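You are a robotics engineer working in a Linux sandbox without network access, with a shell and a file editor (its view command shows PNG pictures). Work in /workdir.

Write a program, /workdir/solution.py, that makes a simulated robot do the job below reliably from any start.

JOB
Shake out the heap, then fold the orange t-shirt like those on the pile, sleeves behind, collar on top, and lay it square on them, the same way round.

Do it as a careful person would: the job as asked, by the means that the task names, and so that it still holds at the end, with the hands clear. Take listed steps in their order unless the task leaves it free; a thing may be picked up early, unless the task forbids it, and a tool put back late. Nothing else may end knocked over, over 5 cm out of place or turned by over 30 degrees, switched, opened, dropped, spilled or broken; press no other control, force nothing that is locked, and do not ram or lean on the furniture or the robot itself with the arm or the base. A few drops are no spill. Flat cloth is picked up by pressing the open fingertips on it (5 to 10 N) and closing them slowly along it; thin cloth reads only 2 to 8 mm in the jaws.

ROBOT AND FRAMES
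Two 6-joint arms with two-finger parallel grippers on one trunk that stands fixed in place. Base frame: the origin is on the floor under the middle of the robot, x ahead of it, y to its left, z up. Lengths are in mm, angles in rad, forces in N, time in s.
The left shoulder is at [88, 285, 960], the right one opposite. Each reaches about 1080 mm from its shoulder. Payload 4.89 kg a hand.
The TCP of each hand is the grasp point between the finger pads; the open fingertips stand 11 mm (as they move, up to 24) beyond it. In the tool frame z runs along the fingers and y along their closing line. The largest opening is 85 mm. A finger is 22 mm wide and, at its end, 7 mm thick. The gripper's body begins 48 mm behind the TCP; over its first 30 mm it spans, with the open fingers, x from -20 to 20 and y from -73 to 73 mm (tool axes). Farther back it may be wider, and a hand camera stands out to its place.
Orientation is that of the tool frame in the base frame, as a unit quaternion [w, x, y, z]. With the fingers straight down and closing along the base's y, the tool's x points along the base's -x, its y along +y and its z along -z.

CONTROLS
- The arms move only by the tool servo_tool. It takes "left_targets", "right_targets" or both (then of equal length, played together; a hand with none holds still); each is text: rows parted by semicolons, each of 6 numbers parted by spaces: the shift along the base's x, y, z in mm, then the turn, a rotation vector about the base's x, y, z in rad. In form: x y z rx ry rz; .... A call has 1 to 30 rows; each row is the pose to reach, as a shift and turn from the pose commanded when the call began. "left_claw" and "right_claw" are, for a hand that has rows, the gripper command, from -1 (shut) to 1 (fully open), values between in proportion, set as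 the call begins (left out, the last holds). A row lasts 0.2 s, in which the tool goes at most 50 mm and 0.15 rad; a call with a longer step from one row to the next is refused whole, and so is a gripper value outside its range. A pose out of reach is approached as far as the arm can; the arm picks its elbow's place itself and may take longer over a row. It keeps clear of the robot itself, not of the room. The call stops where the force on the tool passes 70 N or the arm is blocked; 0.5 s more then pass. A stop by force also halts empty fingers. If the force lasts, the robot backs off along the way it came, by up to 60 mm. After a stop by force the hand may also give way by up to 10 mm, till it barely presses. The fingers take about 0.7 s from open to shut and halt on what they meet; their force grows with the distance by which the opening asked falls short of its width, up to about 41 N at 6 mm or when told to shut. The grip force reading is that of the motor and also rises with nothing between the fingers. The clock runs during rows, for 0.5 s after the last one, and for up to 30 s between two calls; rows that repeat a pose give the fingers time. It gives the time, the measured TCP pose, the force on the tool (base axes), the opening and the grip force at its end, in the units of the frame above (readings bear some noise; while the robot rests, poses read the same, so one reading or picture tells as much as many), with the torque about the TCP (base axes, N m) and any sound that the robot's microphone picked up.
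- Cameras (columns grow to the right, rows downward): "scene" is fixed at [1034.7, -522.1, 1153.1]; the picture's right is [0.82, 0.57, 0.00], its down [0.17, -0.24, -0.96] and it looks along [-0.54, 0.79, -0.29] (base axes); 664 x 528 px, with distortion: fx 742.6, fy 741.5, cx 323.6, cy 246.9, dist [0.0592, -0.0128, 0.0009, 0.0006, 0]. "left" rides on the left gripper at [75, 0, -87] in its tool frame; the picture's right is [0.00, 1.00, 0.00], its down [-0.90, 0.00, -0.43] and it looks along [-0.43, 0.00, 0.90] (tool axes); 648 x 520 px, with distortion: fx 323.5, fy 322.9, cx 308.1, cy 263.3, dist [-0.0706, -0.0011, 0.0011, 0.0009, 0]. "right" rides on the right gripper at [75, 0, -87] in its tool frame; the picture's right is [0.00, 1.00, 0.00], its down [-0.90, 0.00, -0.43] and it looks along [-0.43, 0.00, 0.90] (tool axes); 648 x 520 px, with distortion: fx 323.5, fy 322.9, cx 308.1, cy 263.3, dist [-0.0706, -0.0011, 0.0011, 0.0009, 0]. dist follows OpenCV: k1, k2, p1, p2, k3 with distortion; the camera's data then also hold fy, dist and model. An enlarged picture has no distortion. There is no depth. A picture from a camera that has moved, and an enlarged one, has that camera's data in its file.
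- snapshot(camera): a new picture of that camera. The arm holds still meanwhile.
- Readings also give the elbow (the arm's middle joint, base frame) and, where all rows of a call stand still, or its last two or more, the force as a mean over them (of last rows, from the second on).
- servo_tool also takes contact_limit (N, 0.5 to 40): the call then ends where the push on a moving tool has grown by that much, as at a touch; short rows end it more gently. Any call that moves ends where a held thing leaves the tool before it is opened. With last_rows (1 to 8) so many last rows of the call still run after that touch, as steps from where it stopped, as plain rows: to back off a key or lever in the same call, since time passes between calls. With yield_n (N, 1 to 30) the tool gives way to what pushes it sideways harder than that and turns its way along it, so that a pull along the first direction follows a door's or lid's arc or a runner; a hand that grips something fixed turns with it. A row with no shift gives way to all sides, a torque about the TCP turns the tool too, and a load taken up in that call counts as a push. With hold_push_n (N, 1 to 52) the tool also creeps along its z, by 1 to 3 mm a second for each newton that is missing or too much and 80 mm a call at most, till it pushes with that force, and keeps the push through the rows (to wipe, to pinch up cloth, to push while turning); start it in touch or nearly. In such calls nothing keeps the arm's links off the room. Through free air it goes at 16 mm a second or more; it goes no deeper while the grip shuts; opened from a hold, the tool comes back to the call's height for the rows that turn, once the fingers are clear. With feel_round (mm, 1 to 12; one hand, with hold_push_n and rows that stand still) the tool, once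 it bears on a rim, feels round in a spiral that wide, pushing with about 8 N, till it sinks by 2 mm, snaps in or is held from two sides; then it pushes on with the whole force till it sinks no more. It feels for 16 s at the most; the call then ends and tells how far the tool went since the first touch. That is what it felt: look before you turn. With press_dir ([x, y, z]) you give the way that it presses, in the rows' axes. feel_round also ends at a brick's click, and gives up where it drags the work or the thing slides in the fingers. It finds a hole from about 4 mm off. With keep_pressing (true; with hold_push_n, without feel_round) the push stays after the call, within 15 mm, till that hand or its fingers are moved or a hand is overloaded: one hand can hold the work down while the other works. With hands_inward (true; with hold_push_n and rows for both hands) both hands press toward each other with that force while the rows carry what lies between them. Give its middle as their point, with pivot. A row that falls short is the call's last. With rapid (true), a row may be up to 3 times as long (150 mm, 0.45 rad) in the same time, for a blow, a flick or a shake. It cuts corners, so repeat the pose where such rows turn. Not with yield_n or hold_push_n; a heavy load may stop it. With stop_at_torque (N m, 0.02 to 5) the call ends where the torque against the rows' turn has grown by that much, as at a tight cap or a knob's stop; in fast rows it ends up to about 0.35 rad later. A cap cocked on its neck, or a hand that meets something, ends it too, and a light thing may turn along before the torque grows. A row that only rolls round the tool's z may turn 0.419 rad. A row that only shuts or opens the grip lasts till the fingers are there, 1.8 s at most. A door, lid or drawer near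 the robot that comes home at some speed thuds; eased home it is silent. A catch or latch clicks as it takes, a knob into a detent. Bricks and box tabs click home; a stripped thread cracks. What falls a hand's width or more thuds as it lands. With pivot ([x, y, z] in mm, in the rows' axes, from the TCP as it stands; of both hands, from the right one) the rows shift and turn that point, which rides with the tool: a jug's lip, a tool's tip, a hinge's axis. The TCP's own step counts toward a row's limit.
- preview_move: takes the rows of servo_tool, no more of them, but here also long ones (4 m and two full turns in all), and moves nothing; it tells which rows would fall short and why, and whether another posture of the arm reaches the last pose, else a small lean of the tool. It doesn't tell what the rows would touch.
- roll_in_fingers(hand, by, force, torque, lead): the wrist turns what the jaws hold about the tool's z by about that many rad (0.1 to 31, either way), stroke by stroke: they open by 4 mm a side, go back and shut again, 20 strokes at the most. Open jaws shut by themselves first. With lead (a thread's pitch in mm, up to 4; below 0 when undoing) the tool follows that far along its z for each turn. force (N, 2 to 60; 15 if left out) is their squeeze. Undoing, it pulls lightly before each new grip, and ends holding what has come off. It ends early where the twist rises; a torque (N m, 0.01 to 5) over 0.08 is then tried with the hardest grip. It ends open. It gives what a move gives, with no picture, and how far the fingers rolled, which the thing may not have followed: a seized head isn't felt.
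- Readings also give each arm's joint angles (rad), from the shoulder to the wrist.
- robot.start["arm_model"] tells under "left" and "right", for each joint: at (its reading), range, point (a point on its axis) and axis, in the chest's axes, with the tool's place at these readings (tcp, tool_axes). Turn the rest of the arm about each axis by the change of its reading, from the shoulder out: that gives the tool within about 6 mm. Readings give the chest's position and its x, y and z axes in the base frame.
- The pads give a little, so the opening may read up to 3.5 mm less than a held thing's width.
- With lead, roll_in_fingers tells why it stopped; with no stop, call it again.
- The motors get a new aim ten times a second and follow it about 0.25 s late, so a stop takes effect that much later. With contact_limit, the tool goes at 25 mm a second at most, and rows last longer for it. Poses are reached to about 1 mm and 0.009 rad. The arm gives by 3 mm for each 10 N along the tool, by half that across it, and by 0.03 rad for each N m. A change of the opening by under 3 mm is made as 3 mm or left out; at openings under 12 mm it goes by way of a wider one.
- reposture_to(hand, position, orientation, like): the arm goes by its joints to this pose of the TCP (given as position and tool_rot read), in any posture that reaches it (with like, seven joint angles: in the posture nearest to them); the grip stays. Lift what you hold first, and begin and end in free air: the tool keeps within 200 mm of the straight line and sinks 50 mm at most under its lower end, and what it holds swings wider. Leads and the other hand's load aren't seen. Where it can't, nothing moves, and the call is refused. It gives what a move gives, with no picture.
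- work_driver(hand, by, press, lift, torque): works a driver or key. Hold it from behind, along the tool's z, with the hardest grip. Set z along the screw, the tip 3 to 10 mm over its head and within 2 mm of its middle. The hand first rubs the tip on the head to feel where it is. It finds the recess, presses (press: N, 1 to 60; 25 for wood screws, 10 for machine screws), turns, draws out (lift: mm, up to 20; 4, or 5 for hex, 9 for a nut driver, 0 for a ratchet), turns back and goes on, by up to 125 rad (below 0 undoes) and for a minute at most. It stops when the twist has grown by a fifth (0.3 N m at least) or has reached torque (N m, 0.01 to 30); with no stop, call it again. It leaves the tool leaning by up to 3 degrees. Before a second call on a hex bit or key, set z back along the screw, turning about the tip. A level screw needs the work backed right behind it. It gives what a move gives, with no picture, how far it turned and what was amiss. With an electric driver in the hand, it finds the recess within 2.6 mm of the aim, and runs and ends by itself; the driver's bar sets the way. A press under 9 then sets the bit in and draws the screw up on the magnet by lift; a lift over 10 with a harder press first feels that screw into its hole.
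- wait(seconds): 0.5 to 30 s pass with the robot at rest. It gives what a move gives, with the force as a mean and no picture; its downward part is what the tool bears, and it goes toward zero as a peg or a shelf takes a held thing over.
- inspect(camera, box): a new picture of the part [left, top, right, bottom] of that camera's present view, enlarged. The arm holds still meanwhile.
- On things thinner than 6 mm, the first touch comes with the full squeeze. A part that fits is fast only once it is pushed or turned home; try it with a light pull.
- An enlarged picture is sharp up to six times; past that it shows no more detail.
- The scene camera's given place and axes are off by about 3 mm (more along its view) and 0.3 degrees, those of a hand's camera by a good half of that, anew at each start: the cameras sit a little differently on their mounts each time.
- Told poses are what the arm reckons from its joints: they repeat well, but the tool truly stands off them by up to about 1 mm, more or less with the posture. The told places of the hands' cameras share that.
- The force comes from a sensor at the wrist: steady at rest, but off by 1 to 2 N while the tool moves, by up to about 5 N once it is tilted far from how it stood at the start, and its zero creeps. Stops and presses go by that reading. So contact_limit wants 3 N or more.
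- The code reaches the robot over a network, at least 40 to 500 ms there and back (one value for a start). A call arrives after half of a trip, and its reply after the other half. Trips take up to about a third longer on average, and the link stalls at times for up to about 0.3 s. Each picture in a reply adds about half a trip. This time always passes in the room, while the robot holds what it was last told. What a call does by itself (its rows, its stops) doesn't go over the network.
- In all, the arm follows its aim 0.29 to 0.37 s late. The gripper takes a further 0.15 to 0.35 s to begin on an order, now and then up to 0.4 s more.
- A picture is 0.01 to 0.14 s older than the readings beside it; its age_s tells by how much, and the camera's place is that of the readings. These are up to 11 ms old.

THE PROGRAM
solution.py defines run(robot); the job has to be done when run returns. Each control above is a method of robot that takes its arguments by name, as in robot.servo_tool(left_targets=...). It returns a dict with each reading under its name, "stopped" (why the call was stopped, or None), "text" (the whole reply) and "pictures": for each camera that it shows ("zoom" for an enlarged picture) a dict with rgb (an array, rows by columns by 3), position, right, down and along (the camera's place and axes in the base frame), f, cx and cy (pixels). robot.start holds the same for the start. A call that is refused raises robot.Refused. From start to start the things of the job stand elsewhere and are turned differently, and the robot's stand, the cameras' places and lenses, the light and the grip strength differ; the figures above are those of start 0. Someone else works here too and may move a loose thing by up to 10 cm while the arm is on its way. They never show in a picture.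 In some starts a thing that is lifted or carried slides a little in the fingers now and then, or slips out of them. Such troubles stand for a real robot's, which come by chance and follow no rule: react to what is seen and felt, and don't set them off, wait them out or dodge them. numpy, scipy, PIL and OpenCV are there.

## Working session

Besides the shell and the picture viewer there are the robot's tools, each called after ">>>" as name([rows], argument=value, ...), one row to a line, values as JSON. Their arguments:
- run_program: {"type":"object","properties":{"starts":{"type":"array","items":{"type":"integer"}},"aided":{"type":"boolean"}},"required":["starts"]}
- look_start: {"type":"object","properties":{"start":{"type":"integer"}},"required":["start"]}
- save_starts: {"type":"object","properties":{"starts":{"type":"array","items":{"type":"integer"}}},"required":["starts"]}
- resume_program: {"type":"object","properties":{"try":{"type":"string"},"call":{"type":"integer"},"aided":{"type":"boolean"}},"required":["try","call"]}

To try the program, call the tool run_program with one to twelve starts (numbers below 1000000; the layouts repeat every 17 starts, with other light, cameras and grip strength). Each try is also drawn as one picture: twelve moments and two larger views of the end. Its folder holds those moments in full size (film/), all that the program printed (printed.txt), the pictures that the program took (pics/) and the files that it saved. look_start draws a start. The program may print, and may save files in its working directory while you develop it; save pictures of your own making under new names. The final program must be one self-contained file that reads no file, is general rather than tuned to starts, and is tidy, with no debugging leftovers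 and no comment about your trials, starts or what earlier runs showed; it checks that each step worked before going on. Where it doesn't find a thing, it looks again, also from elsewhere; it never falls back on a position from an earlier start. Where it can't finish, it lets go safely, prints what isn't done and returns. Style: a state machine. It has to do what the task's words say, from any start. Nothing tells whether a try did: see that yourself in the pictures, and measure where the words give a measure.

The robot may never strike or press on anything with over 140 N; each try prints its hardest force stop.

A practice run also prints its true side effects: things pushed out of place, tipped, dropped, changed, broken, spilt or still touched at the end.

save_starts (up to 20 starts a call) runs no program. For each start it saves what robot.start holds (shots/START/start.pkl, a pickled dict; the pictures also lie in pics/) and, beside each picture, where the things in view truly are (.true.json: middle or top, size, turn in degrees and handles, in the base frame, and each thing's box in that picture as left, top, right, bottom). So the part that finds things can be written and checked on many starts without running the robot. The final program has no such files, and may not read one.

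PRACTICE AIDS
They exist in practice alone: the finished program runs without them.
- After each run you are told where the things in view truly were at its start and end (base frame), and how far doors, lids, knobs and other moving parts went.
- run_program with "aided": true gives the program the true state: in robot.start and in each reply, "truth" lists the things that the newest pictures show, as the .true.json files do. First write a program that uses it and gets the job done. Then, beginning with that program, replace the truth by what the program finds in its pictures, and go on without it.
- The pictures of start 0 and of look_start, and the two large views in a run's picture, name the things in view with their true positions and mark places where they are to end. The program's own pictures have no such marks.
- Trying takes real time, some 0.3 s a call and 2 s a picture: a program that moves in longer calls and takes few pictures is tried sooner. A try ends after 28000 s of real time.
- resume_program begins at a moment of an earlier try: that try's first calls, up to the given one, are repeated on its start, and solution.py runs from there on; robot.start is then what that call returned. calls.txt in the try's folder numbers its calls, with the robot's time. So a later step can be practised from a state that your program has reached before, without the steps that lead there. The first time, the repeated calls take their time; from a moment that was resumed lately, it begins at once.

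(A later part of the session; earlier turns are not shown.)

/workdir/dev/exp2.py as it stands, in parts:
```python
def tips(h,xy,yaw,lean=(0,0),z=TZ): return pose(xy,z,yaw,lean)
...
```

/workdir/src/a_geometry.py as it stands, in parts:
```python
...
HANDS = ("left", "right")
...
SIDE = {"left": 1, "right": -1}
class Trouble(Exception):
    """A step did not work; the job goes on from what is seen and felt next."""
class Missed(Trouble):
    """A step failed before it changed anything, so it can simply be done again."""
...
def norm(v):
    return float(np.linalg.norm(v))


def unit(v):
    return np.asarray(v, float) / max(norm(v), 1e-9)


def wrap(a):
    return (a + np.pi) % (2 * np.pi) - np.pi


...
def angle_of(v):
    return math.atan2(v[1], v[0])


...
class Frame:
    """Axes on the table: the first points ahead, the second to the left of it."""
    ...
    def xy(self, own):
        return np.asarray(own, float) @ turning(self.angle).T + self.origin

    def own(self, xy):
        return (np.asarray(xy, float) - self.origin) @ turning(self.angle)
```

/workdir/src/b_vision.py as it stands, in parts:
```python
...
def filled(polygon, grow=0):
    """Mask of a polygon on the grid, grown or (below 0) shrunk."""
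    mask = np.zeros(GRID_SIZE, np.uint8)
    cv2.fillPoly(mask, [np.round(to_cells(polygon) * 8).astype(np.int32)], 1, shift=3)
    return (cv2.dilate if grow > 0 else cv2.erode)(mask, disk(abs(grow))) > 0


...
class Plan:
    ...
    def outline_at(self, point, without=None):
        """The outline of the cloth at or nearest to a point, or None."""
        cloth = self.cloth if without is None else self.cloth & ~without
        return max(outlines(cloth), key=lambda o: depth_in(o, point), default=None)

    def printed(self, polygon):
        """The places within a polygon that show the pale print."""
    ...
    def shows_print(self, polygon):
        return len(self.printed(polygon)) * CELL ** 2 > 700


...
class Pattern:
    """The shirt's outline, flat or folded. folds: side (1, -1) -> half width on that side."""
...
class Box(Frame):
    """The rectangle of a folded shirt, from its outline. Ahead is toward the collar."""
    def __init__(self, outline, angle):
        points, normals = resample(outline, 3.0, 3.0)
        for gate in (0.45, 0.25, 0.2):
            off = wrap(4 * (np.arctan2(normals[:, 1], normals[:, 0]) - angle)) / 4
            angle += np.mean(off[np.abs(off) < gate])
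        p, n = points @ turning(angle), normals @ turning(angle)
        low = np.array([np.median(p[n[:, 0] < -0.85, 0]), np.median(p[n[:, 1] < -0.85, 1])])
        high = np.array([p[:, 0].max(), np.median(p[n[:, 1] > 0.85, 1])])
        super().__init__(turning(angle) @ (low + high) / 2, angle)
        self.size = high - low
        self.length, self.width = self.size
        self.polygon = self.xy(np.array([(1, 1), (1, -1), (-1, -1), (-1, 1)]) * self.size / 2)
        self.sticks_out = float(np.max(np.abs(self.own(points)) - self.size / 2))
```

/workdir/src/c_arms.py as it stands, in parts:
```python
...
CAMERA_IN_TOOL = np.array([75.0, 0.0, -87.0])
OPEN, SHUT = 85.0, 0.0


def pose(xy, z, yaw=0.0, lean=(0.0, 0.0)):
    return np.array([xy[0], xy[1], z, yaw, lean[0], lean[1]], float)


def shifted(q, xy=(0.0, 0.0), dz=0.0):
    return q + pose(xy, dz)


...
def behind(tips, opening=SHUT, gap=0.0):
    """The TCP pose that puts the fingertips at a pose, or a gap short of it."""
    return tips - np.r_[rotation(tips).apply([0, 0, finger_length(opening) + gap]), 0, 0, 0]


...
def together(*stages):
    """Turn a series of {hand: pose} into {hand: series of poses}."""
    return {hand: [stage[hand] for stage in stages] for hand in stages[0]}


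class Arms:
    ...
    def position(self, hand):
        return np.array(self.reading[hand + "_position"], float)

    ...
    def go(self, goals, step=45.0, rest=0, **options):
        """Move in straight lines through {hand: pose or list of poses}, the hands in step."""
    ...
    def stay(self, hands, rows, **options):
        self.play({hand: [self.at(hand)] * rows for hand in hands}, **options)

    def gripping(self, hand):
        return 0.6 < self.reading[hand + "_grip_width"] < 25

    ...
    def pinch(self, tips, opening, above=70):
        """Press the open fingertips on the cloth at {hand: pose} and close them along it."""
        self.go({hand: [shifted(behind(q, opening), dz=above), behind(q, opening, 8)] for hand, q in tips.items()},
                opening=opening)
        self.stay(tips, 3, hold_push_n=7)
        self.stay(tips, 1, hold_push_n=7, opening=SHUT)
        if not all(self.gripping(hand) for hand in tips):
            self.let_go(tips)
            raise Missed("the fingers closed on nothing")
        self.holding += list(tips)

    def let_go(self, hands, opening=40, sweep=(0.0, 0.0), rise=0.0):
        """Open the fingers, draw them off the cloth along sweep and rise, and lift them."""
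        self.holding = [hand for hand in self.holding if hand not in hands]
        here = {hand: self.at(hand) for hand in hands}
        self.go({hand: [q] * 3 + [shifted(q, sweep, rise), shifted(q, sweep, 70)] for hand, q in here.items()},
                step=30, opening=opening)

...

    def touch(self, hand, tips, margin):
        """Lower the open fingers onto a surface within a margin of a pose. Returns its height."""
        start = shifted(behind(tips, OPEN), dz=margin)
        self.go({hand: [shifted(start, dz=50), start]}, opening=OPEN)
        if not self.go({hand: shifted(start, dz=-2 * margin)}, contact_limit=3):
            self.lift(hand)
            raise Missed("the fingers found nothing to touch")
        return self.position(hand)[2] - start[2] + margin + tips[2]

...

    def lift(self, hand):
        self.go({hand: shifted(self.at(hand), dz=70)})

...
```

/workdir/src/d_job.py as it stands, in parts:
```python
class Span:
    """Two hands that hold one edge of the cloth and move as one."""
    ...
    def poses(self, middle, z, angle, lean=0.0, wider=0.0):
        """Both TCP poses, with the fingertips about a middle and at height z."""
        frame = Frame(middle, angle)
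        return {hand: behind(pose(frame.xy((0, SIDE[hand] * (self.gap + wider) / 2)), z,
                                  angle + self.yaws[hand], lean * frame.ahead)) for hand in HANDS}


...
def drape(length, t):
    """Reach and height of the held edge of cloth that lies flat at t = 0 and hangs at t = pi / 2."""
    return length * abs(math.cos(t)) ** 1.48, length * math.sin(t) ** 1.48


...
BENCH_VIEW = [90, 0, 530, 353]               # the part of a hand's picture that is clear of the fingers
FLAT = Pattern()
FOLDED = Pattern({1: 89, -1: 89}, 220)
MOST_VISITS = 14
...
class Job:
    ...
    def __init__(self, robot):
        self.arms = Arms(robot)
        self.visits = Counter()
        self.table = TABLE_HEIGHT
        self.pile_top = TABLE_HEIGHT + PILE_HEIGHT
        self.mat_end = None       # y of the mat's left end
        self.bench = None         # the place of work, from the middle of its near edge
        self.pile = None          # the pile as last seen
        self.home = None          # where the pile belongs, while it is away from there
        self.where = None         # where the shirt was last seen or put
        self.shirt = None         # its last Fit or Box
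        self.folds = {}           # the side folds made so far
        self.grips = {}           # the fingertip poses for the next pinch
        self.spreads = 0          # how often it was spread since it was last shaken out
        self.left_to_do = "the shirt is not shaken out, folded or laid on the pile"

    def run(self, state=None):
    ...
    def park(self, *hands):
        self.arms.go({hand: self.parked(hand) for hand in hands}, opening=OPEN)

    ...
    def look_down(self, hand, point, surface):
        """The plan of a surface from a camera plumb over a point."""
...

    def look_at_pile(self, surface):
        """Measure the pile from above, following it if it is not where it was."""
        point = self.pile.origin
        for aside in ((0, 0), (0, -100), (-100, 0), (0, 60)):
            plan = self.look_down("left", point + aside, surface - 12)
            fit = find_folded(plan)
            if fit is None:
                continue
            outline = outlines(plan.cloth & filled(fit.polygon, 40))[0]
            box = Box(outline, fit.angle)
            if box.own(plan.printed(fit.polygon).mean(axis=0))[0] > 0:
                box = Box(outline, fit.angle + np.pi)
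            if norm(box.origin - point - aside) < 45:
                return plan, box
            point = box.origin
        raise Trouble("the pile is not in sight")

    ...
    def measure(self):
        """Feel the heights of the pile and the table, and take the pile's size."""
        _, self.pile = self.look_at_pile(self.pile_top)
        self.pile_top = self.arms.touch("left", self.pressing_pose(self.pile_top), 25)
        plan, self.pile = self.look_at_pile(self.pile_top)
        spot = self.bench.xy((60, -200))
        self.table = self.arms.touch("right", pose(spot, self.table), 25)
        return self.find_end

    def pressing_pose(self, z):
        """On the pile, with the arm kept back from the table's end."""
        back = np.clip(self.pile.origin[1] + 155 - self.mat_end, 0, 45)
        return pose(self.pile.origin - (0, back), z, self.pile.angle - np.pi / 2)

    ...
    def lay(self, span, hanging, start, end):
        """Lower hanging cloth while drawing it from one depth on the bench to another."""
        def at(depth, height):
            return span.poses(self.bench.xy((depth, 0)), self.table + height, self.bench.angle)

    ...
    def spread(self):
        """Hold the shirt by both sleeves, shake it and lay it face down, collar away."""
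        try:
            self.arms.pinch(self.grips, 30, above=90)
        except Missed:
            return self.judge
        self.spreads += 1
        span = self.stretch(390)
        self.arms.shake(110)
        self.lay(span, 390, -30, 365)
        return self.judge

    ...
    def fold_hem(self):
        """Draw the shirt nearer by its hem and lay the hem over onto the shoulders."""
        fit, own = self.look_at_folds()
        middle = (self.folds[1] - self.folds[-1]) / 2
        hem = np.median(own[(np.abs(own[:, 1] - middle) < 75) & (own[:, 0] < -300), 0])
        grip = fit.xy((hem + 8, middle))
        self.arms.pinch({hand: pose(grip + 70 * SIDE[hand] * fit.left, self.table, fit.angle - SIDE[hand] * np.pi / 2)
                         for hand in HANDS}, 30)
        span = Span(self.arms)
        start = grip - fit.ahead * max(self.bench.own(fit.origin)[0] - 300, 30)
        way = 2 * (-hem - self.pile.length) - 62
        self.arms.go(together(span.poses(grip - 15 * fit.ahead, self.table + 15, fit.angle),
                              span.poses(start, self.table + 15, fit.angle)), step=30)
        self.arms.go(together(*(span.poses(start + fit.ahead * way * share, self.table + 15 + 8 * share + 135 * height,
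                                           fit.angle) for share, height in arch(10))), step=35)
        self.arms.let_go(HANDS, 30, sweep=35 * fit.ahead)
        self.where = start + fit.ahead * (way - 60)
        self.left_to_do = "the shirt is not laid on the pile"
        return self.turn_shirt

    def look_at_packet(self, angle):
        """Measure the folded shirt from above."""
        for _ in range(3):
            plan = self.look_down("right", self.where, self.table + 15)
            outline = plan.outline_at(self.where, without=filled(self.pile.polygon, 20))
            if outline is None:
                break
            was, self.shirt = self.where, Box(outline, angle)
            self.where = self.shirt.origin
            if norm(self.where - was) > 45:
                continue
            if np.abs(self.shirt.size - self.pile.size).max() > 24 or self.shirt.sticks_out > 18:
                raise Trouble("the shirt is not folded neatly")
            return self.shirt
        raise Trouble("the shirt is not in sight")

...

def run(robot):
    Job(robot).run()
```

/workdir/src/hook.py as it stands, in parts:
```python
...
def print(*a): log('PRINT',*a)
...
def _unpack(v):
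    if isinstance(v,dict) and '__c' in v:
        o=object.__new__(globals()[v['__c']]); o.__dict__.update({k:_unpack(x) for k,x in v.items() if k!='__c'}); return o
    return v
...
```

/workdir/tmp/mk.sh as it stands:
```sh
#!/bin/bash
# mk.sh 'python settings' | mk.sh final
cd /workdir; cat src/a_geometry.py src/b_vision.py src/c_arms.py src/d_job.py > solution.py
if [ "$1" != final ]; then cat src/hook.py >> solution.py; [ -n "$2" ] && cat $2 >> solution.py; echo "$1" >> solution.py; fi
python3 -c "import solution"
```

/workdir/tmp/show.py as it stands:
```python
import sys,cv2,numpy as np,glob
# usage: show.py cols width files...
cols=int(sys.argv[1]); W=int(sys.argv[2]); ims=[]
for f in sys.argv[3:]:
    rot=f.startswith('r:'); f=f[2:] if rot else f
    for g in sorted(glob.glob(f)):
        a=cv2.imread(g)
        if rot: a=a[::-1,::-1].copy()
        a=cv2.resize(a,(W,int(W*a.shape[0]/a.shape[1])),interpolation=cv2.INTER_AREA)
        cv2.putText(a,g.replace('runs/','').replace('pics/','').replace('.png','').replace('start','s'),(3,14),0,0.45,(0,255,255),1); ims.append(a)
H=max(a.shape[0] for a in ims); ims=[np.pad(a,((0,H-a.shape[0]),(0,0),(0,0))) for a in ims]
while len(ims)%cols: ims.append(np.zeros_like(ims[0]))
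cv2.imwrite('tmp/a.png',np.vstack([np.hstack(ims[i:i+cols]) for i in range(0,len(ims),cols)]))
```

View /workdir/tmp/a.png

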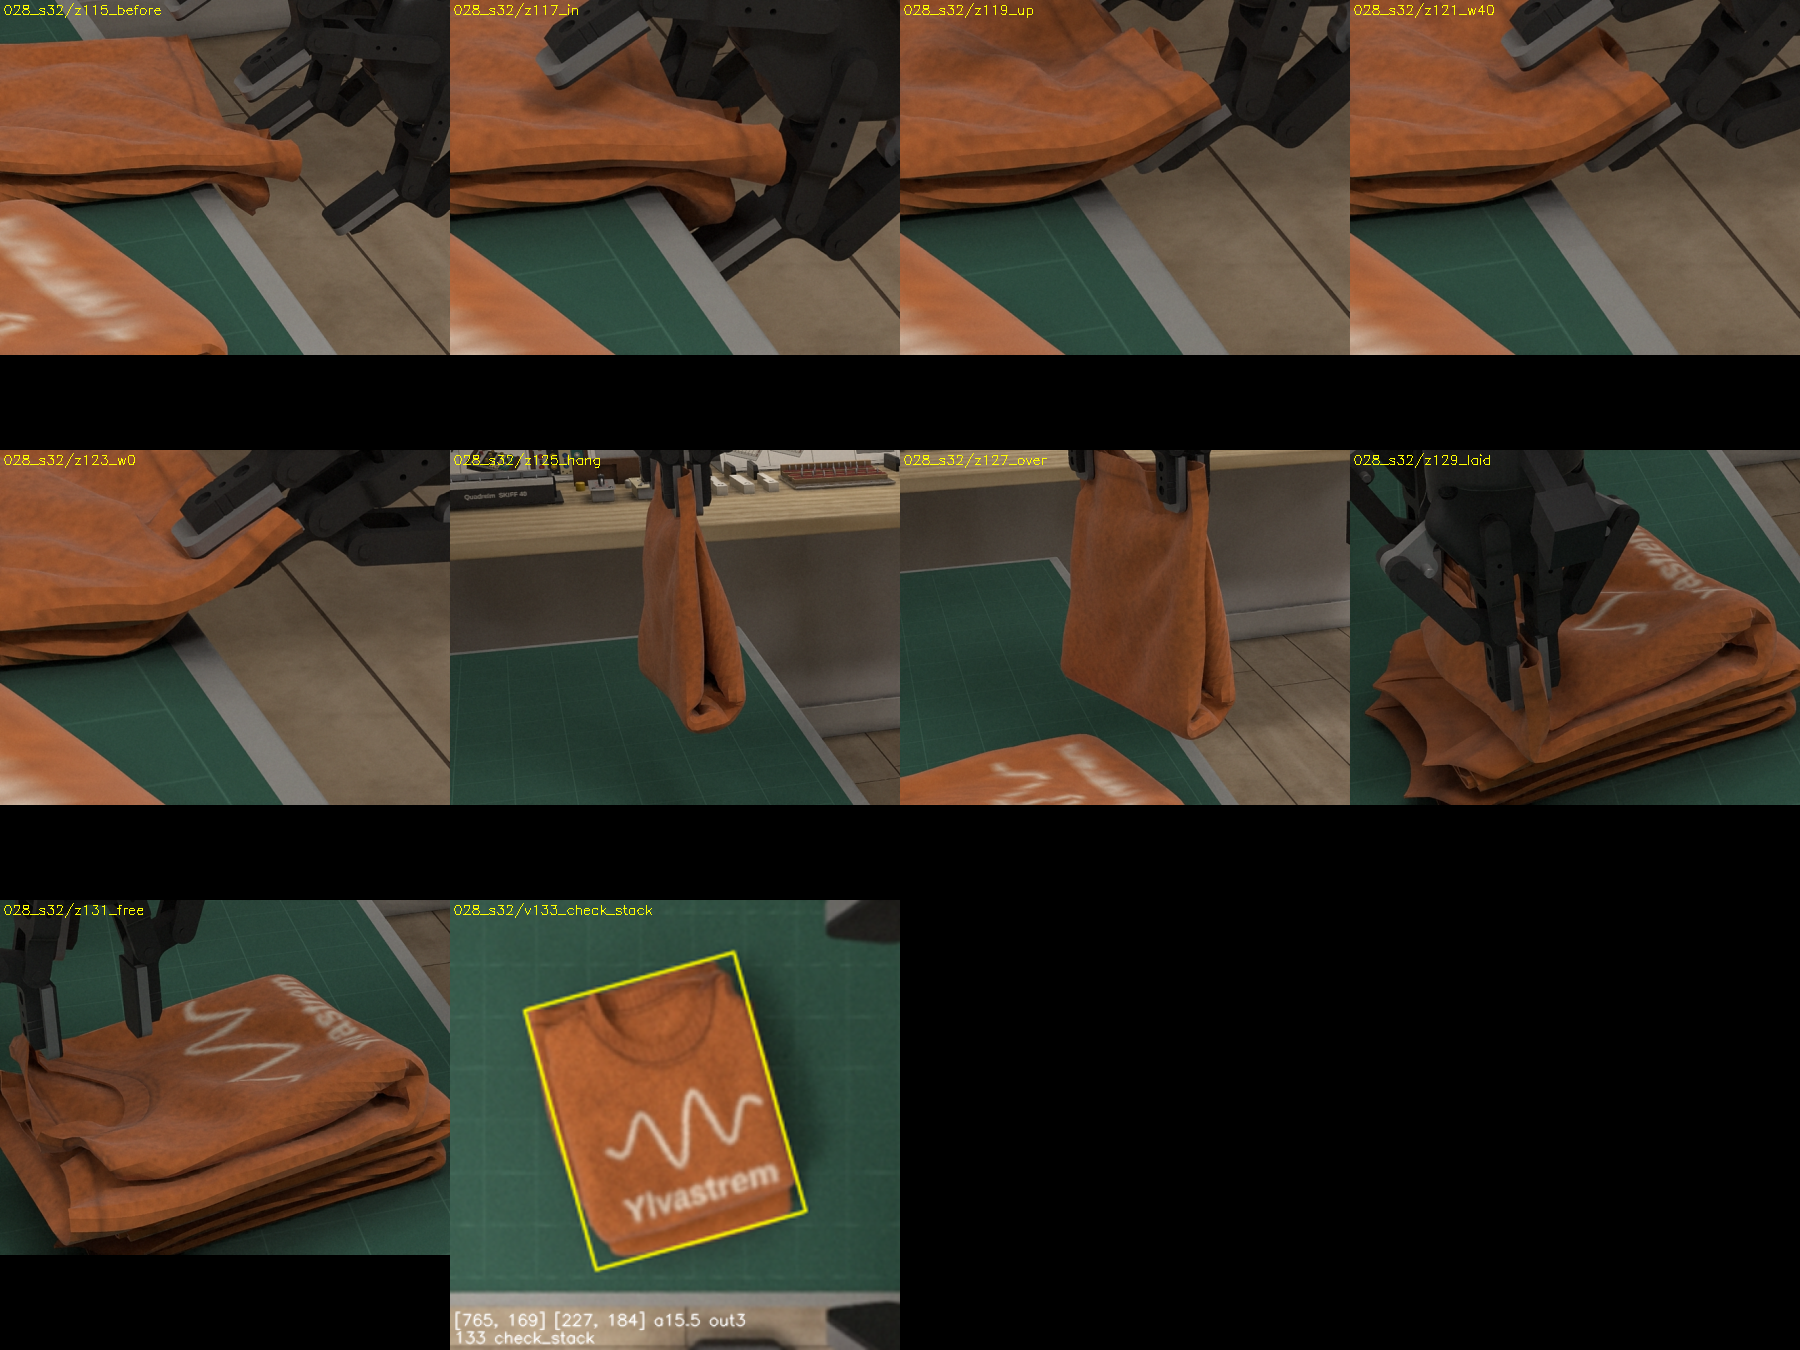

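```bash
cd /workdir && python3 tmp/show.py 3 600 'shots/3/pics/*.png' 'shots/6/pics/*.png'; python3 - <<'E'
import json,glob,pickle,numpy as np
for s in range(17):
    seen={}
    for f in glob.glob(f'shots/{s}/pics/*.true.json'):
        d=json.load(open(f)); d=d if isinstance(d,list) else d.get('things',d)
        for t in d: seen[(t['name'],tuple(np.round(t.get('centre',t.get('top',[0]))).astype(int).tolist()))]=t.get('yaw')
    p=pickle.load(open(f'shots/{s}/start.pkl','rb'))
    print(s,'cam',np.round(p['pictures']['scene']['position']).astype(int).tolist(),[(k[0][:12],k[1],v) for k,v in seen.items() if s in(3,6) or 'orange' in k[0]])
E
```

```text
0 cam [1035, -522, 1153] [('orange t-shi', (836, 146, 762), None), ('folded orang', (872, 374, 761), -88.0), ('folded orang', (883, 368, 740), -91.0)]
1 cam [978, -471, 1182] [('orange t-shi', (843, 281, 762), None)]
2 cam [966, 800, 1129] [('orange t-shi', (774, 120, 762), None), ('folded orang', (807, 433, 761), -72.0), ('folded orang', (821, 433, 740), -75.0)]
3 cam [1392, -44, 1152] [('orange t-shi', (828, 271, 762), None), ('folded orang', (552, 276, 761), 0.0), ('folded orang', (561, 286, 740), -2.0)]
4 cam [59, 654, 1096] [('orange t-shi', (825, 194, 762), None), ('folded orang', (898, 483, 761), -65.0), ('folded orang', (910, 478, 740), -67.0)]
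5 cam [1054, 690, 1101] [('orange t-shi', (792, 167, 762), None), ('folded orang', (861, 427, 761), -86.0), ('folded orang', (875, 422, 740), -88.0)]
6 cam [1374, -22, 1059] [('orange t-shi', (834, 276, 762), None), ('folded orang', (527, 359, 761), 10.0), ('folded orang', (527, 373, 740), 7.0)]
7 cam [1181, -353, 1168] [('orange t-shi', (826, 234, 762), None), ('folded orang', (854, 571, 761), -122.0), ('folded orang', (856, 564, 740), -125.0)]
8 cam [956, -585, 1144] [('orange t-shi', (796, 36, 762), None), ('folded orang', (889, 365, 761), -80.0), ('folded orang', (902, 366, 740), -83.0)]
9 cam [75, 491, 1145] [('orange t-shi', (863, 207, 762), None), ('folded orang', (788, 544, 761), -87.0), ('folded orang', (799, 538, 740), -90.0)]
10 cam [953, -578, 1188] [('orange t-shi', (834, 241, 762), None)]
11 cam [982, -568, 1049] [('orange t-shi', (825, 198, 762), None), ('folded orang', (869, 441, 761), -65.0)]
12 cam [1102, -516, 1136] [('orange t-shi', (814, 114, 762), None), ('folded orang', (752, 379, 761), -98.0), ('folded orang', (761, 364, 740), -101.0)]
13 cam [1206, 627, 1229] [('orange t-shi', (850, 177, 762), None)]
14 cam [135, 792, 1061] [('orange t-shi', (845, 297, 762), None), ('folded orang', (784, 580, 761), -85.0), ('folded orang', (798, 576, 740), -88.0)]
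15 cam [361, -488, 1111] [('orange t-shi', (824, 155, 762), None), ('folded orang', (850, 516, 761), -76.0), ('folded orang', (863, 518, 740), -78.0)]
16 cam [912, -540, 1240] [('orange t-shi', (765, 200, 762), None), ('folded orang', (772, 463, 761), -72.0), ('folded orang', (785, 463, 740), -74.0)]
```

View /workdir/tmp/a.png

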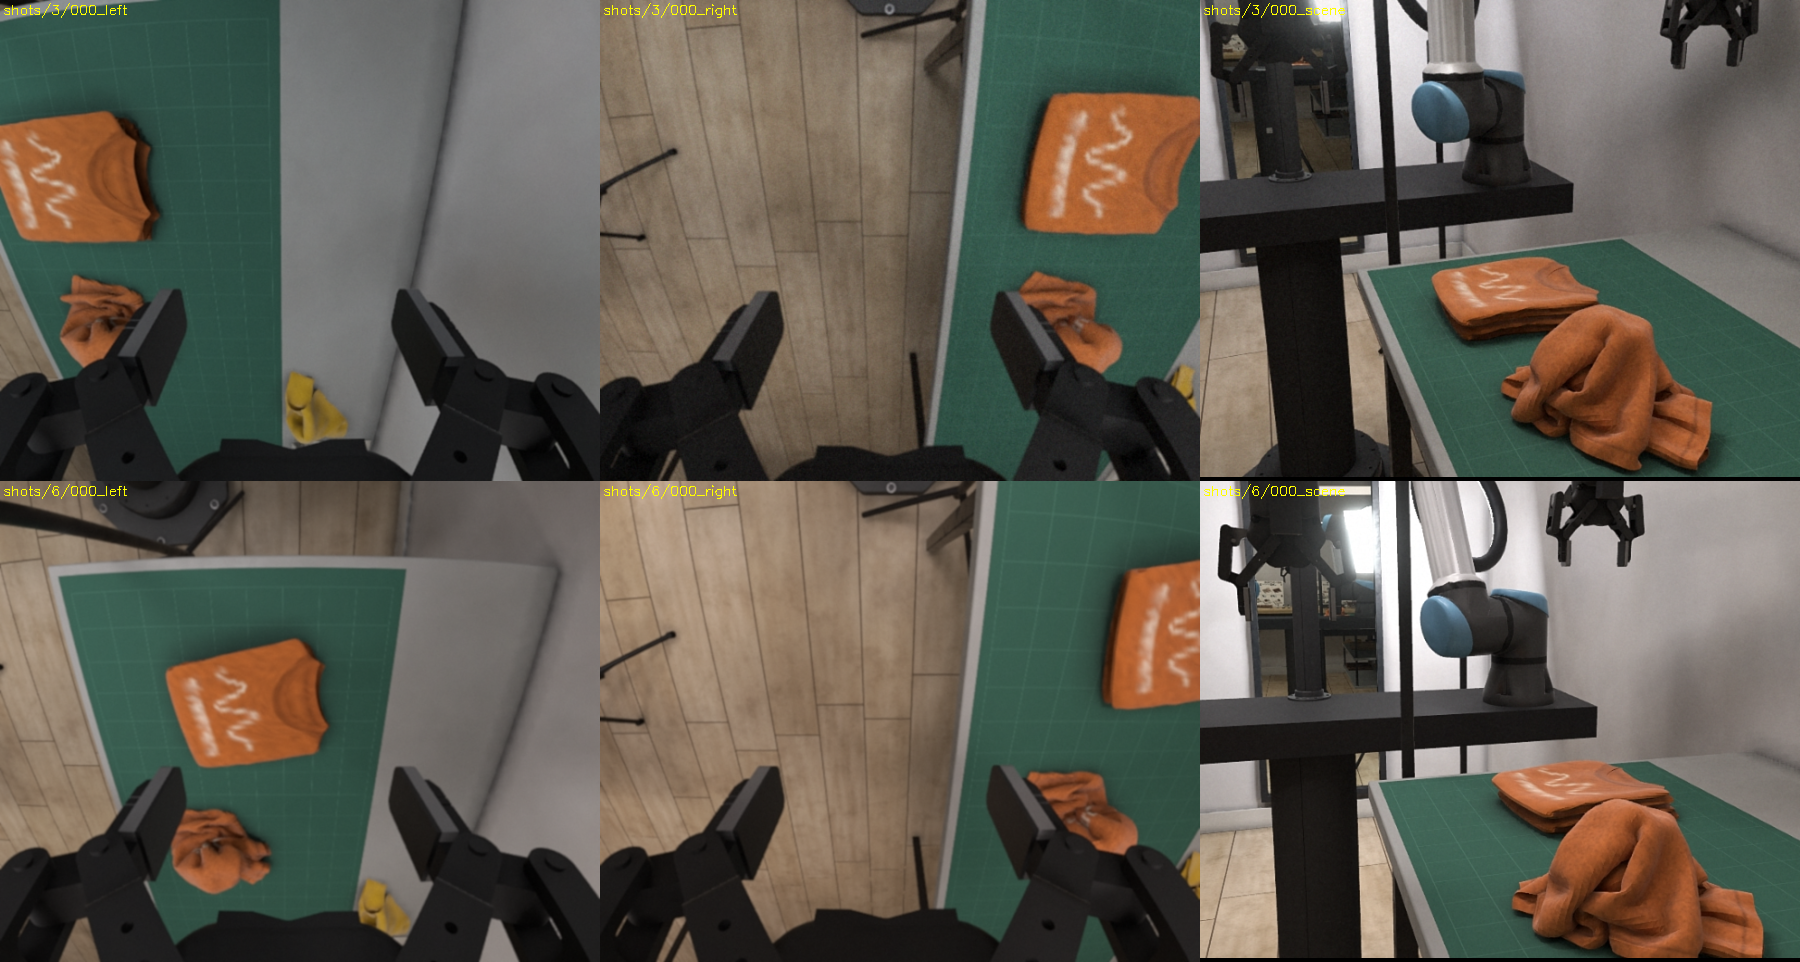

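```bash
cd /workdir && python3 - <<'E'
s=open('src/c_arms.py').read()
a=s.index('    def touch('); b=s.index('    def lift(')
s=s[:a]+'''    def feel(self, hand, start, way):
        """Move the open fingers from a pose along a way till they touch. Returns how far they went."""
        self.go({hand: [shifted(start, dz=50), start]}, opening=OPEN)
        if not self.go({hand: start + np.r_[way, 0, 0, 0]}, contact_limit=3):
            self.lift(hand)
            raise Missed("the fingers found nothing to touch")
        return float((self.position(hand) - start[:3]) @ unit(way))

    def touch(self, hand, tips, margin):
        """Lower the open fingers onto a surface within a margin of a pose. Returns its height."""
        return tips[2] + margin - self.feel(hand, shifted(behind(tips, OPEN), dz=margin), (0, 0, -2 * margin))

    def slide(self, hand, push, *moves):
        """Press on what the fingers touch and take it along, by (shift, turn) from where it is."""
        pressing = {"hold_push_n": push, "press_dir": [0, 0, -1]}
        self.stay([hand], 3, **pressing)
        self.go({hand: [self.at(hand) + pose(shift, 0, turn) for shift, turn in moves]}, step=20, **pressing)
        self.lift(hand)

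'''+s[b:]
s=s.replace('''        self.stay(tips, 1, hold_push_n=7, opening=SHUT)
        if not all(self.gripping(hand) for hand in tips):
            self.let_go(tips)
            raise Missed("the fingers closed on nothing")
        self.holding += list(tips)
''','''        self.grip(list(tips), hold_push_n=7)

    def grip(self, hands, **options):
        self.stay(hands, 1, opening=SHUT, **options)
        if not all(self.gripping(hand) for hand in hands):
            self.let_go(hands)
            raise Missed("the fingers closed on nothing")
        self.holding += hands
''')
s=s.replace("OPEN, SHUT = 85.0, 0.0\n","OPEN, SHUT = 85.0, 0.0\nFINGER_WIDTH = 22.0\n")
open('src/c_arms.py','w').write(s)

s=open('src/d_job.py').read()
s=s.replace('''        self.table = self.arms.touch("right", pose(spot, self.table), 25)
        return self.find_end
''','''        self.table = self.arms.touch("right", pose(spot, self.table), 25)
        self.arms.lift("right")
        beside = behind(pose(self.bench.xy((-55, -200)), self.table - 12), OPEN)
        self.rim = FINGER_WIDTH / 2 - 55 + self.arms.feel("right", beside, (*50 * self.bench.ahead, 0))
        self.arms.go({"right": [beside, shifted(beside, dz=120)]})
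        return self.find_end
''')
s=s.replace('''        self.pile = None  ''','''        self.rim = None           # how far ahead of that the table's edge lies
        self.pile = None  ''')
s=s.replace('''        self.folds = {}  ''','''        self.length = None        # its length when folded
        self.folds = {}  ''')
s=s.replace("way = 2 * (-hem - self.pile.length) - 62","way = 2 * (-hem - self.pile.length) - 72")
a=s.index('    def look_at_packet('); b=s.index('def run(robot)')
s=s[:a]+'''    def look_at_packet(self):
        """Measure the folded shirt from above."""
        for _ in range(3):
            plan = self.look_down("right", self.where, self.table + 15)
            outline = plan.outline_at(self.where, without=filled(self.pile.polygon, 20))
            if outline is None:
                break
            was, self.shirt = self.where, Box(outline, self.shirt.angle)
            self.where = self.shirt.origin
            if norm(self.where - was) < 45:
                return self.shirt
        raise Trouble("the shirt is not in sight")

    def at_rim(self):
        """Where the middle of the folded shirt lies when its shoulders stand out over the table's edge."""
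        return self.bench.xy((self.rim - OVERHANG - COLLAR + self.length / 2, -90))

    def turn_shirt(self):
        """Turn the folded shirt round on the table and slide its open end over the edge."""
        box = self.look_at_packet()
        if np.abs(box.size - self.pile.size).max() > 20 or box.sticks_out > 14:
            raise Trouble("the shirt is not folded neatly")
        self.length = box.length
        turn = wrap(self.bench.angle - box.angle) - np.pi - 0.06
        self.arms.touch("right", pose(box.origin, self.table + 22, box.angle + np.pi / 2), 24)
        self.arms.slide("right", 3, (self.bench.xy((170, -90)) - box.origin, turn), (self.at_rim() - box.origin, turn))
        self.where, self.shirt = self.at_rim(), Frame(self.at_rim(), box.angle + turn)
        return self.fetch_pile

    # ------------------------------------------------------------ stacking

    def move_pile(self, place, top):
        shift = place - self.pile.origin
        self.arms.touch("left", self.pressing_pose(top), 30)
        self.arms.slide("left", 8, (shift + 6 * unit(shift), 0))
        self.pile.move_to(place)

    def fetch_pile(self):
        """Slide the pile to where both hands reach over it."""
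        self.pile = self.look_at_pile()
        place = self.bench.xy((150, 160))
        if norm(self.pile.origin - place) < 30:
            return self.take_up
        if self.home is None:
            self.home = self.pile.origin
        self.move_pile(place, self.pile_top)
        return self.fetch_pile

    def take_up(self):
        """Reach under the shoulders at the table's edge and grip all the layers."""
        box = self.look_at_packet()
        self.shirt = shirt = Frame(box.xy(((self.length - box.length) / 2, 0)), box.angle)
        off, askew = self.at_rim() - shirt.origin, wrap(self.bench.angle + np.pi - shirt.angle)
        if abs(off @ self.bench.ahead) > 8 or norm(off) > 30 or abs(askew) > 0.07:
            self.arms.touch("right", pose(shirt.origin, self.table + 22, self.bench.angle - askew), 24)
            self.arms.slide("right", 3, (off, askew))
            self.where = self.at_rim()
            return self.take_up
        away = -shirt.ahead
        grips = Frame(shirt.origin + away * (self.rim - 6 - 66 * abs(askew) - self.bench.own(shirt.origin)[0]),
                      angle_of(away))

        def lower_tips(back, height, opening=OPEN, lean=1.05):
            return {hand: behind(pose(grips.xy((opening / 2 * math.cos(lean) - back, 66 * SIDE[hand])),
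                                      self.table + height + opening / 2 * math.sin(lean),
                                      grips.angle - SIDE[hand] * np.pi / 2, lean * away), opening) for hand in HANDS}

        self.arms.go(together(lower_tips(53, 90, lean=0.8), lower_tips(53, -36)), opening=OPEN)
        self.arms.go(together(lower_tips(0, -36), lower_tips(0, 6)), step=20)
        self.arms.go(lower_tips(0, 6, 40), step=10, rest=1, opening=40)
        self.arms.grip(list(HANDS))
        self.grips = grips
        return self.stack

    def stack(self):
        """Lift the shirt till it hangs, and lay it chest up on the pile, its fold first."""
        span, pile, grips = Span(self.arms), self.pile, self.grips
        length = grips.own(self.shirt.origin)[0] + self.length / 2 - 7
        top = self.pile_top + length + 45
        rise = [span.poses(grips.xy((length + 7 - drape(length, t)[0] - 10 * t, 0)), self.table + 22 + drape(length, t)[1],
                           grips.angle, 1.05 - 0.5 * t, 2 * t) for t in np.linspace(0, np.pi / 2, 6)[1:]]
        self.arms.go(together(*rise, span.poses(grips.xy((length - 25, 0)), top, grips.angle, 0, 4)), step=30)
        fold = 4 - self.length / 2
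        self.arms.go(span.poses(pile.xy((fold - 5, 0)), top, pile.angle, 0, 4), step=30, rest=2)
        self.on_pile = True
        fall = [span.poses(pile.xy((fold + drape(length - 8, t)[0], 0)), self.pile_top + 20 + drape(length, t)[1] - 7 * t,
                           pile.angle, 0, 4) for t in np.linspace(1.45, 0, 8)]
        self.arms.go(together(*fall), step=25)
        self.arms.let_go(HANDS, 32, sweep=52 * pile.ahead, rise=2)
        return self.check_stack

    def check_stack(self):
        """See that the shirt lies square on the pile with its print up, here and back in the pile's place."""
        plan = self.look_down("left", self.pile.origin, self.pile_top + 10)
        outline = plan.outline_at(self.pile.origin)
        if outline is None:
            raise Trouble("the pile is not in sight")
        box = Box(outline, self.pile.angle)
        if not plan.shows_print(outline):
            raise Trouble("the shirt does not lie chest up")
        along, across = box.own(plan.printed(outline).mean(axis=0))
        print("print at", along, across)
        if np.abs(box.size - self.pile.size).max() > 26 or box.sticks_out > 15 or abs(across) > 22 or not -65 < along < -15:
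            raise Trouble("the shirt does not lie neatly on the pile")
        self.pile.move_to(box.origin)
        self.left_to_do = "the pile is not back in its place"
        if self.home is not None and norm(box.origin - self.home) > 20:
            return self.return_pile
        self.park(*HANDS)
        return None

    def return_pile(self):
        """Slide the pile back to where it stood."""
        self.move_pile(self.home, self.pile_top + 22)
        return self.check_stack

    # ------------------------------------------------------------ after trouble

    def recover(self):
        arms = self.arms
        if len(arms.holding) == 2:
            arms.let_go(["right"])
        if arms.holding:
            return self.shake_out
        arms.let_go(HANDS, OPEN)
        return self.judge if self.bench else self.survey

    def stand_down(self):
        self.arms.let_go(HANDS, OPEN)


'''+s[b:]
s=s.replace('''    def look_at_pile(self, surface):''','''    def look_at_pile(self):''').replace("self.look_down(\"left\", point + aside, surface - 12)","self.look_down(\"left\", point + aside, self.pile_top - 12)")
s=s.replace("                return plan, box\n","                return box\n")
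s=s.replace("_, self.pile = self.look_at_pile(self.pile_top)","self.pile = self.look_at_pile()").replace("plan, self.pile = self.look_at_pile(self.pile_top)","self.pile = self.look_at_pile()")
s=s.replace("FLAT = Pattern()\n","OVERHANG = 35.0                              # how far the shoulders are slid over the table's edge\nCOLLAR = 17.0                                # how far the collar stands out beyond them\nFLAT = Pattern()\n")
s=s.replace("self.lay(span, 390, -30, 365)","self.lay(span, 390, -30, 380)")
s=s.replace("        self.spreads = 0  ","        self.on_pile = False      # whether it was laid on the pile\n        self.spreads = 0  ")
open('src/d_job.py','w').write(s)

s=open('src/b_vision.py').read()
s=s.replace('''        self.polygon = self.xy(np.array([(1, 1), (1, -1), (-1, -1), (-1, 1)]) * self.size / 2)
        self.sticks_out = float(np.max(np.abs(self.own(points)) - self.size / 2))
''','''        self.sticks_out = float(np.max(np.abs(self.own(points)) - self.size / 2))

    @property
    def polygon(self):
        return self.xy(np.array([(1, 1), (1, -1), (-1, -1), (-1, 1)]) * self.size / 2)
''')
open('src/b_vision.py','w').write(s)
s=open('src/d_job.py').read()
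s=s.replace("self.pile.move_to(place)","self.pile.origin = place").replace("self.pile.move_to(box.origin)","self.pile.origin = box.origin")
open('src/d_job.py','w').write(s)
s=open('src/hook.py').read()
s=s.replace("for k,x in v.items() if k!='__c'}","for k,x in v.items() if k!='__c' and not(k=='polygon' and v['__c']=='Box')}")
open('src/hook.py','w').write(s)
E
tmp/mk.sh "STOP={'recover':0}; LIMIT=480"
```

```text
(no output)
```

>>> run_program(starts=[34,35,36,38,41,42,43,46])

```text
start 34: the program ran to its end; ended at 324 s after 128 calls; force stops 0; side effects: none; picture: runs/029_start34/film.png
truly, at the start (base frame, mm): orange t-shirt middle [836.0, 146.0, 762.0], its own corners (two of the hem, then the upper outer ends) [[758.0, 130.0, 731.0], [829.0, 148.0, 731.0], [898.0, 55.0, 731.0], [771.0, 214.0, 731.0]], the middle of its top edge [922.0, 134.0, 735.0], 20% lying open
truly, at the end (base frame, mm): orange t-shirt middle [863.0, 371.0, 784.0], its own corners (two of the hem, then the upper outer ends) [[950.0, 407.0, 788.0], [973.0, 375.0, 779.0], [860.0, 402.0, 781.0], [870.0, 338.0, 786.0]], the middle of its top edge [967.0, 379.0, 803.0], 26% lying open; folded orange t-shirt middle [858.0, 373.0, 761.0], turned -88.0 degrees; folded orange t-shirt middle [870.0, 366.0, 740.0], turned -90.0 degrees

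start 35: the program ran to its end; ended at 196 s after 77 calls; force stops 0; side effects: none; picture: runs/029_start35/film.png
truly, at the start (base frame, mm): orange t-shirt middle [843.0, 281.0, 762.0], its own corners (two of the hem, then the upper outer ends) [[769.0, 310.0, 731.0], [838.0, 287.0, 731.0], [847.0, 171.0, 731.0], [825.0, 374.0, 731.0]], the middle of its top edge [909.0, 225.0, 735.0], 20% lying open; folded orange t-shirt middle [843.0, 563.0, 761.0], turned -90.0 degrees; folded orange t-shirt middle [853.0, 554.0, 740.0], turned -92.0 degrees
truly, at the end (base frame, mm): orange t-shirt middle [834.0, -30.0, 736.0], its own corners (two of the hem, then the upper outer ends) [[606.0, -119.0, 732.0], [626.0, 52.0, 739.0], [930.0, -51.0, 749.0], [906.0, -236.0, 743.0]], the middle of its top edge [1030.0, -16.0, 732.0], 69% lying open; duster middle [1132.0, 37.0, 747.0], its own corners [[1091.0, 154.0, 732.0], [1140.0, 79.0, 731.0], [1183.0, -57.0, 731.0], [1151.0, 103.0, 733.0]], 22% lying open; kit box right side middle [912.0, 12.0, 491.0], turned to 0.0 degrees (shut 90.0, open 0.0); kit box right back ear middle [913.0, -99.0, 491.0], turned to 0.0 degrees (shut 90.0, open 0.0); kit box right lid wing middle [922.0, -208.0, 491.0], turned to 0.0 degrees (shut 90.0, open 0.0)
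truly, parts that move: kit box right lid wing turns from 90 (shut) to 0 (open) degrees: 0 at the start, 0 to 0 on the way, 0 at the end; kit box right back ear turns from 90 (shut) to 0 (open) degrees: 0 at the start, 0 to 0 on the way, 0 at the end; kit box right side turns from 90 (shut) to 0 (open) degrees: 0 at the start, 0 to 0 on the way, 0 at the end

start 36: the program ran to its end; ended at 344 s after 135 calls; force stops 0; side effects: none; picture: runs/029_start36/film.png
truly, at the start (base frame, mm): orange t-shirt middle [774.0, 120.0, 762.0], its own corners (two of the hem, then the upper outer ends) [[696.0, 136.0, 731.0], [769.0, 125.0, 731.0], [797.0, 12.0, 731.0], [740.0, 209.0, 731.0]], the middle of its top edge [850.0, 77.0, 735.0], 21% lying open; folded orange t-shirt middle [807.0, 433.0, 761.0], turned -72.0 degrees; folded orange t-shirt middle [821.0, 433.0, 740.0], turned -75.0 degrees
truly, at the end (base frame, mm): orange t-shirt middle [806.0, 429.0, 783.0], its own corners (two of the hem, then the upper outer ends) [[881.0, 526.0, 781.0], [914.0, 458.0, 776.0], [792.0, 453.0, 780.0], [819.0, 391.0, 781.0]], the middle of its top edge [914.0, 455.0, 791.0], 28% lying open; folded orange t-shirt middle [799.0, 426.0, 761.0], turned -72.0 degrees; folded orange t-shirt middle [812.0, 427.0, 740.0], turned -75.0 degrees

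start 38: the program ran to its end; ended at 448 s after 182 calls; force stops 0; side effects: none; picture: runs/029_start38/film.png
truly, at the start (base frame, mm): orange t-shirt middle [825.0, 194.0, 762.0], its own corners (two of the hem, then the upper outer ends) [[748.0, 212.0, 731.0], [820.0, 199.0, 731.0], [846.0, 86.0, 731.0], [794.0, 283.0, 731.0]], the middle of its top edge [900.0, 149.0, 735.0], 21% lying open; folded orange t-shirt middle [898.0, 483.0, 761.0], turned -65.0 degrees
truly, at the end (base frame, mm): orange t-shirt middle [894.0, 480.0, 783.0], its own corners (two of the hem, then the upper outer ends) [[962.0, 565.0, 782.0], [991.0, 500.0, 787.0], [874.0, 519.0, 783.0], [905.0, 437.0, 780.0]], the middle of its top edge [995.0, 521.0, 778.0], 27% lying open; folded orange t-shirt middle [888.0, 476.0, 761.0], turned -65.0 degrees; folded orange t-shirt middle [900.0, 472.0, 740.0], turned -67.0 degrees

start 41: the program ran to its end; ended at 186 s after 77 calls; force stops 0; side effects: none; picture: runs/029_start41/film.png
truly, at the start (base frame, mm): orange t-shirt middle [826.0, 234.0, 762.0], its own corners (two of the hem, then the upper outer ends) [[747.0, 229.0, 731.0], [819.0, 238.0, 731.0], [876.0, 136.0, 731.0], [770.0, 311.0, 731.0]], the middle of its top edge [910.0, 212.0, 735.0], 21% lying open; folded orange t-shirt middle [854.0, 571.0, 761.0], turned -122.0 degrees; folded orange t-shirt middle [856.0, 564.0, 740.0], turned -125.0 degrees
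truly, at the end (base frame, mm): orange t-shirt middle [891.0, -16.0, 735.0], its own corners (two of the hem, then the upper outer ends) [[666.0, -128.0, 732.0], [672.0, 44.0, 752.0], [974.0, -23.0, 750.0], [987.0, -234.0, 739.0]], the middle of its top edge [1091.0, 0.0, 732.0], 73% lying open; duster middle [1182.0, 37.0, 747.0], its own corners [[1141.0, 154.0, 732.0], [1190.0, 79.0, 731.0], [1233.0, -57.0, 731.0], [1201.0, 103.0, 733.0]], 22% lying open; box leaflet middle [1242.0, -300.0, 863.0], turned -90.0 degrees

start 42: the program ran to its end; ended at 465 s after 191 calls; force stops 0; side effects: none; picture: runs/029_start42/film.png
truly, at the start (base frame, mm): orange t-shirt middle [796.0, 36.0, 762.0], its own corners (two of the hem, then the upper outer ends) [[717.0, 45.0, 731.0], [790.0, 40.0, 731.0], [827.0, -70.0, 731.0], [755.0, 121.0, 731.0]], the middle of its top edge [874.0, -2.0, 735.0], 20% lying open; folded orange t-shirt middle [889.0, 365.0, 761.0], turned -80.0 degrees; folded orange t-shirt middle [902.0, 366.0, 740.0], turned -83.0 degrees
truly, at the end (base frame, mm): orange t-shirt middle [881.0, 363.0, 784.0], its own corners (two of the hem, then the upper outer ends) [[948.0, 434.0, 780.0], [976.0, 366.0, 784.0], [873.0, 382.0, 781.0], [911.0, 334.0, 781.0]], the middle of its top edge [995.0, 370.0, 780.0], 27% lying open; folded orange t-shirt middle [879.0, 364.0, 761.0], turned -80.0 degrees; folded orange t-shirt middle [892.0, 365.0, 740.0], turned -83.0 degrees

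start 43: the program ran to its end; ended at 328 s after 127 calls; force stops 0; side effects: none; picture: runs/029_start43/film.png
truly, at the start (base frame, mm): orange t-shirt middle [863.0, 207.0, 762.0], its own corners (two of the hem, then the upper outer ends) [[789.0, 235.0, 731.0], [859.0, 213.0, 731.0], [869.0, 97.0, 731.0], [844.0, 300.0, 731.0]], the middle of its top edge [931.0, 153.0, 735.0], 21% lying open; folded orange t-shirt middle [788.0, 544.0, 761.0], turned -87.0 degrees; folded orange t-shirt middle [799.0, 538.0, 740.0], turned -90.0 degrees
truly, at the end (base frame, mm): orange t-shirt middle [781.0, 545.0, 784.0], its own corners (two of the hem, then the upper outer ends) [[870.0, 579.0, 782.0], [894.0, 555.0, 782.0], [783.0, 570.0, 791.0], [807.0, 473.0, 779.0]], the middle of its top edge [887.0, 541.0, 785.0], 25% lying open; folded orange t-shirt middle [780.0, 545.0, 761.0], turned -88.0 degrees; folded orange t-shirt middle [791.0, 538.0, 740.0], turned -91.0 degrees

start 46: the program ran to its end; ended at 288 s after 125 calls; force stops 0; side effects: none; picture: runs/029_start46/film.png
truly, at the start (base frame, mm): orange t-shirt middle [814.0, 114.0, 762.0], its own corners (two of the hem, then the upper outer ends) [[737.0, 131.0, 731.0], [809.0, 119.0, 731.0], [835.0, 6.0, 731.0], [782.0, 203.0, 731.0]], the middle of its top edge [889.0, 69.0, 735.0], 20% lying open; folded orange t-shirt middle [752.0, 379.0, 761.0], turned -98.0 degrees; folded orange t-shirt middle [761.0, 364.0, 740.0], turned -101.0 degrees
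truly, at the end (base frame, mm): orange t-shirt middle [751.0, 379.0, 783.0], its own corners (two of the hem, then the upper outer ends) [[863.0, 418.0, 784.0], [852.0, 338.0, 792.0], [754.0, 409.0, 780.0], [750.0, 350.0, 779.0]], the middle of its top edge [823.0, 358.0, 798.0], 27% lying open; folded orange t-shirt middle [749.0, 380.0, 761.0], turned -100.0 degrees; folded orange t-shirt middle [757.0, 367.0, 740.0], turned -103.0 degrees
```

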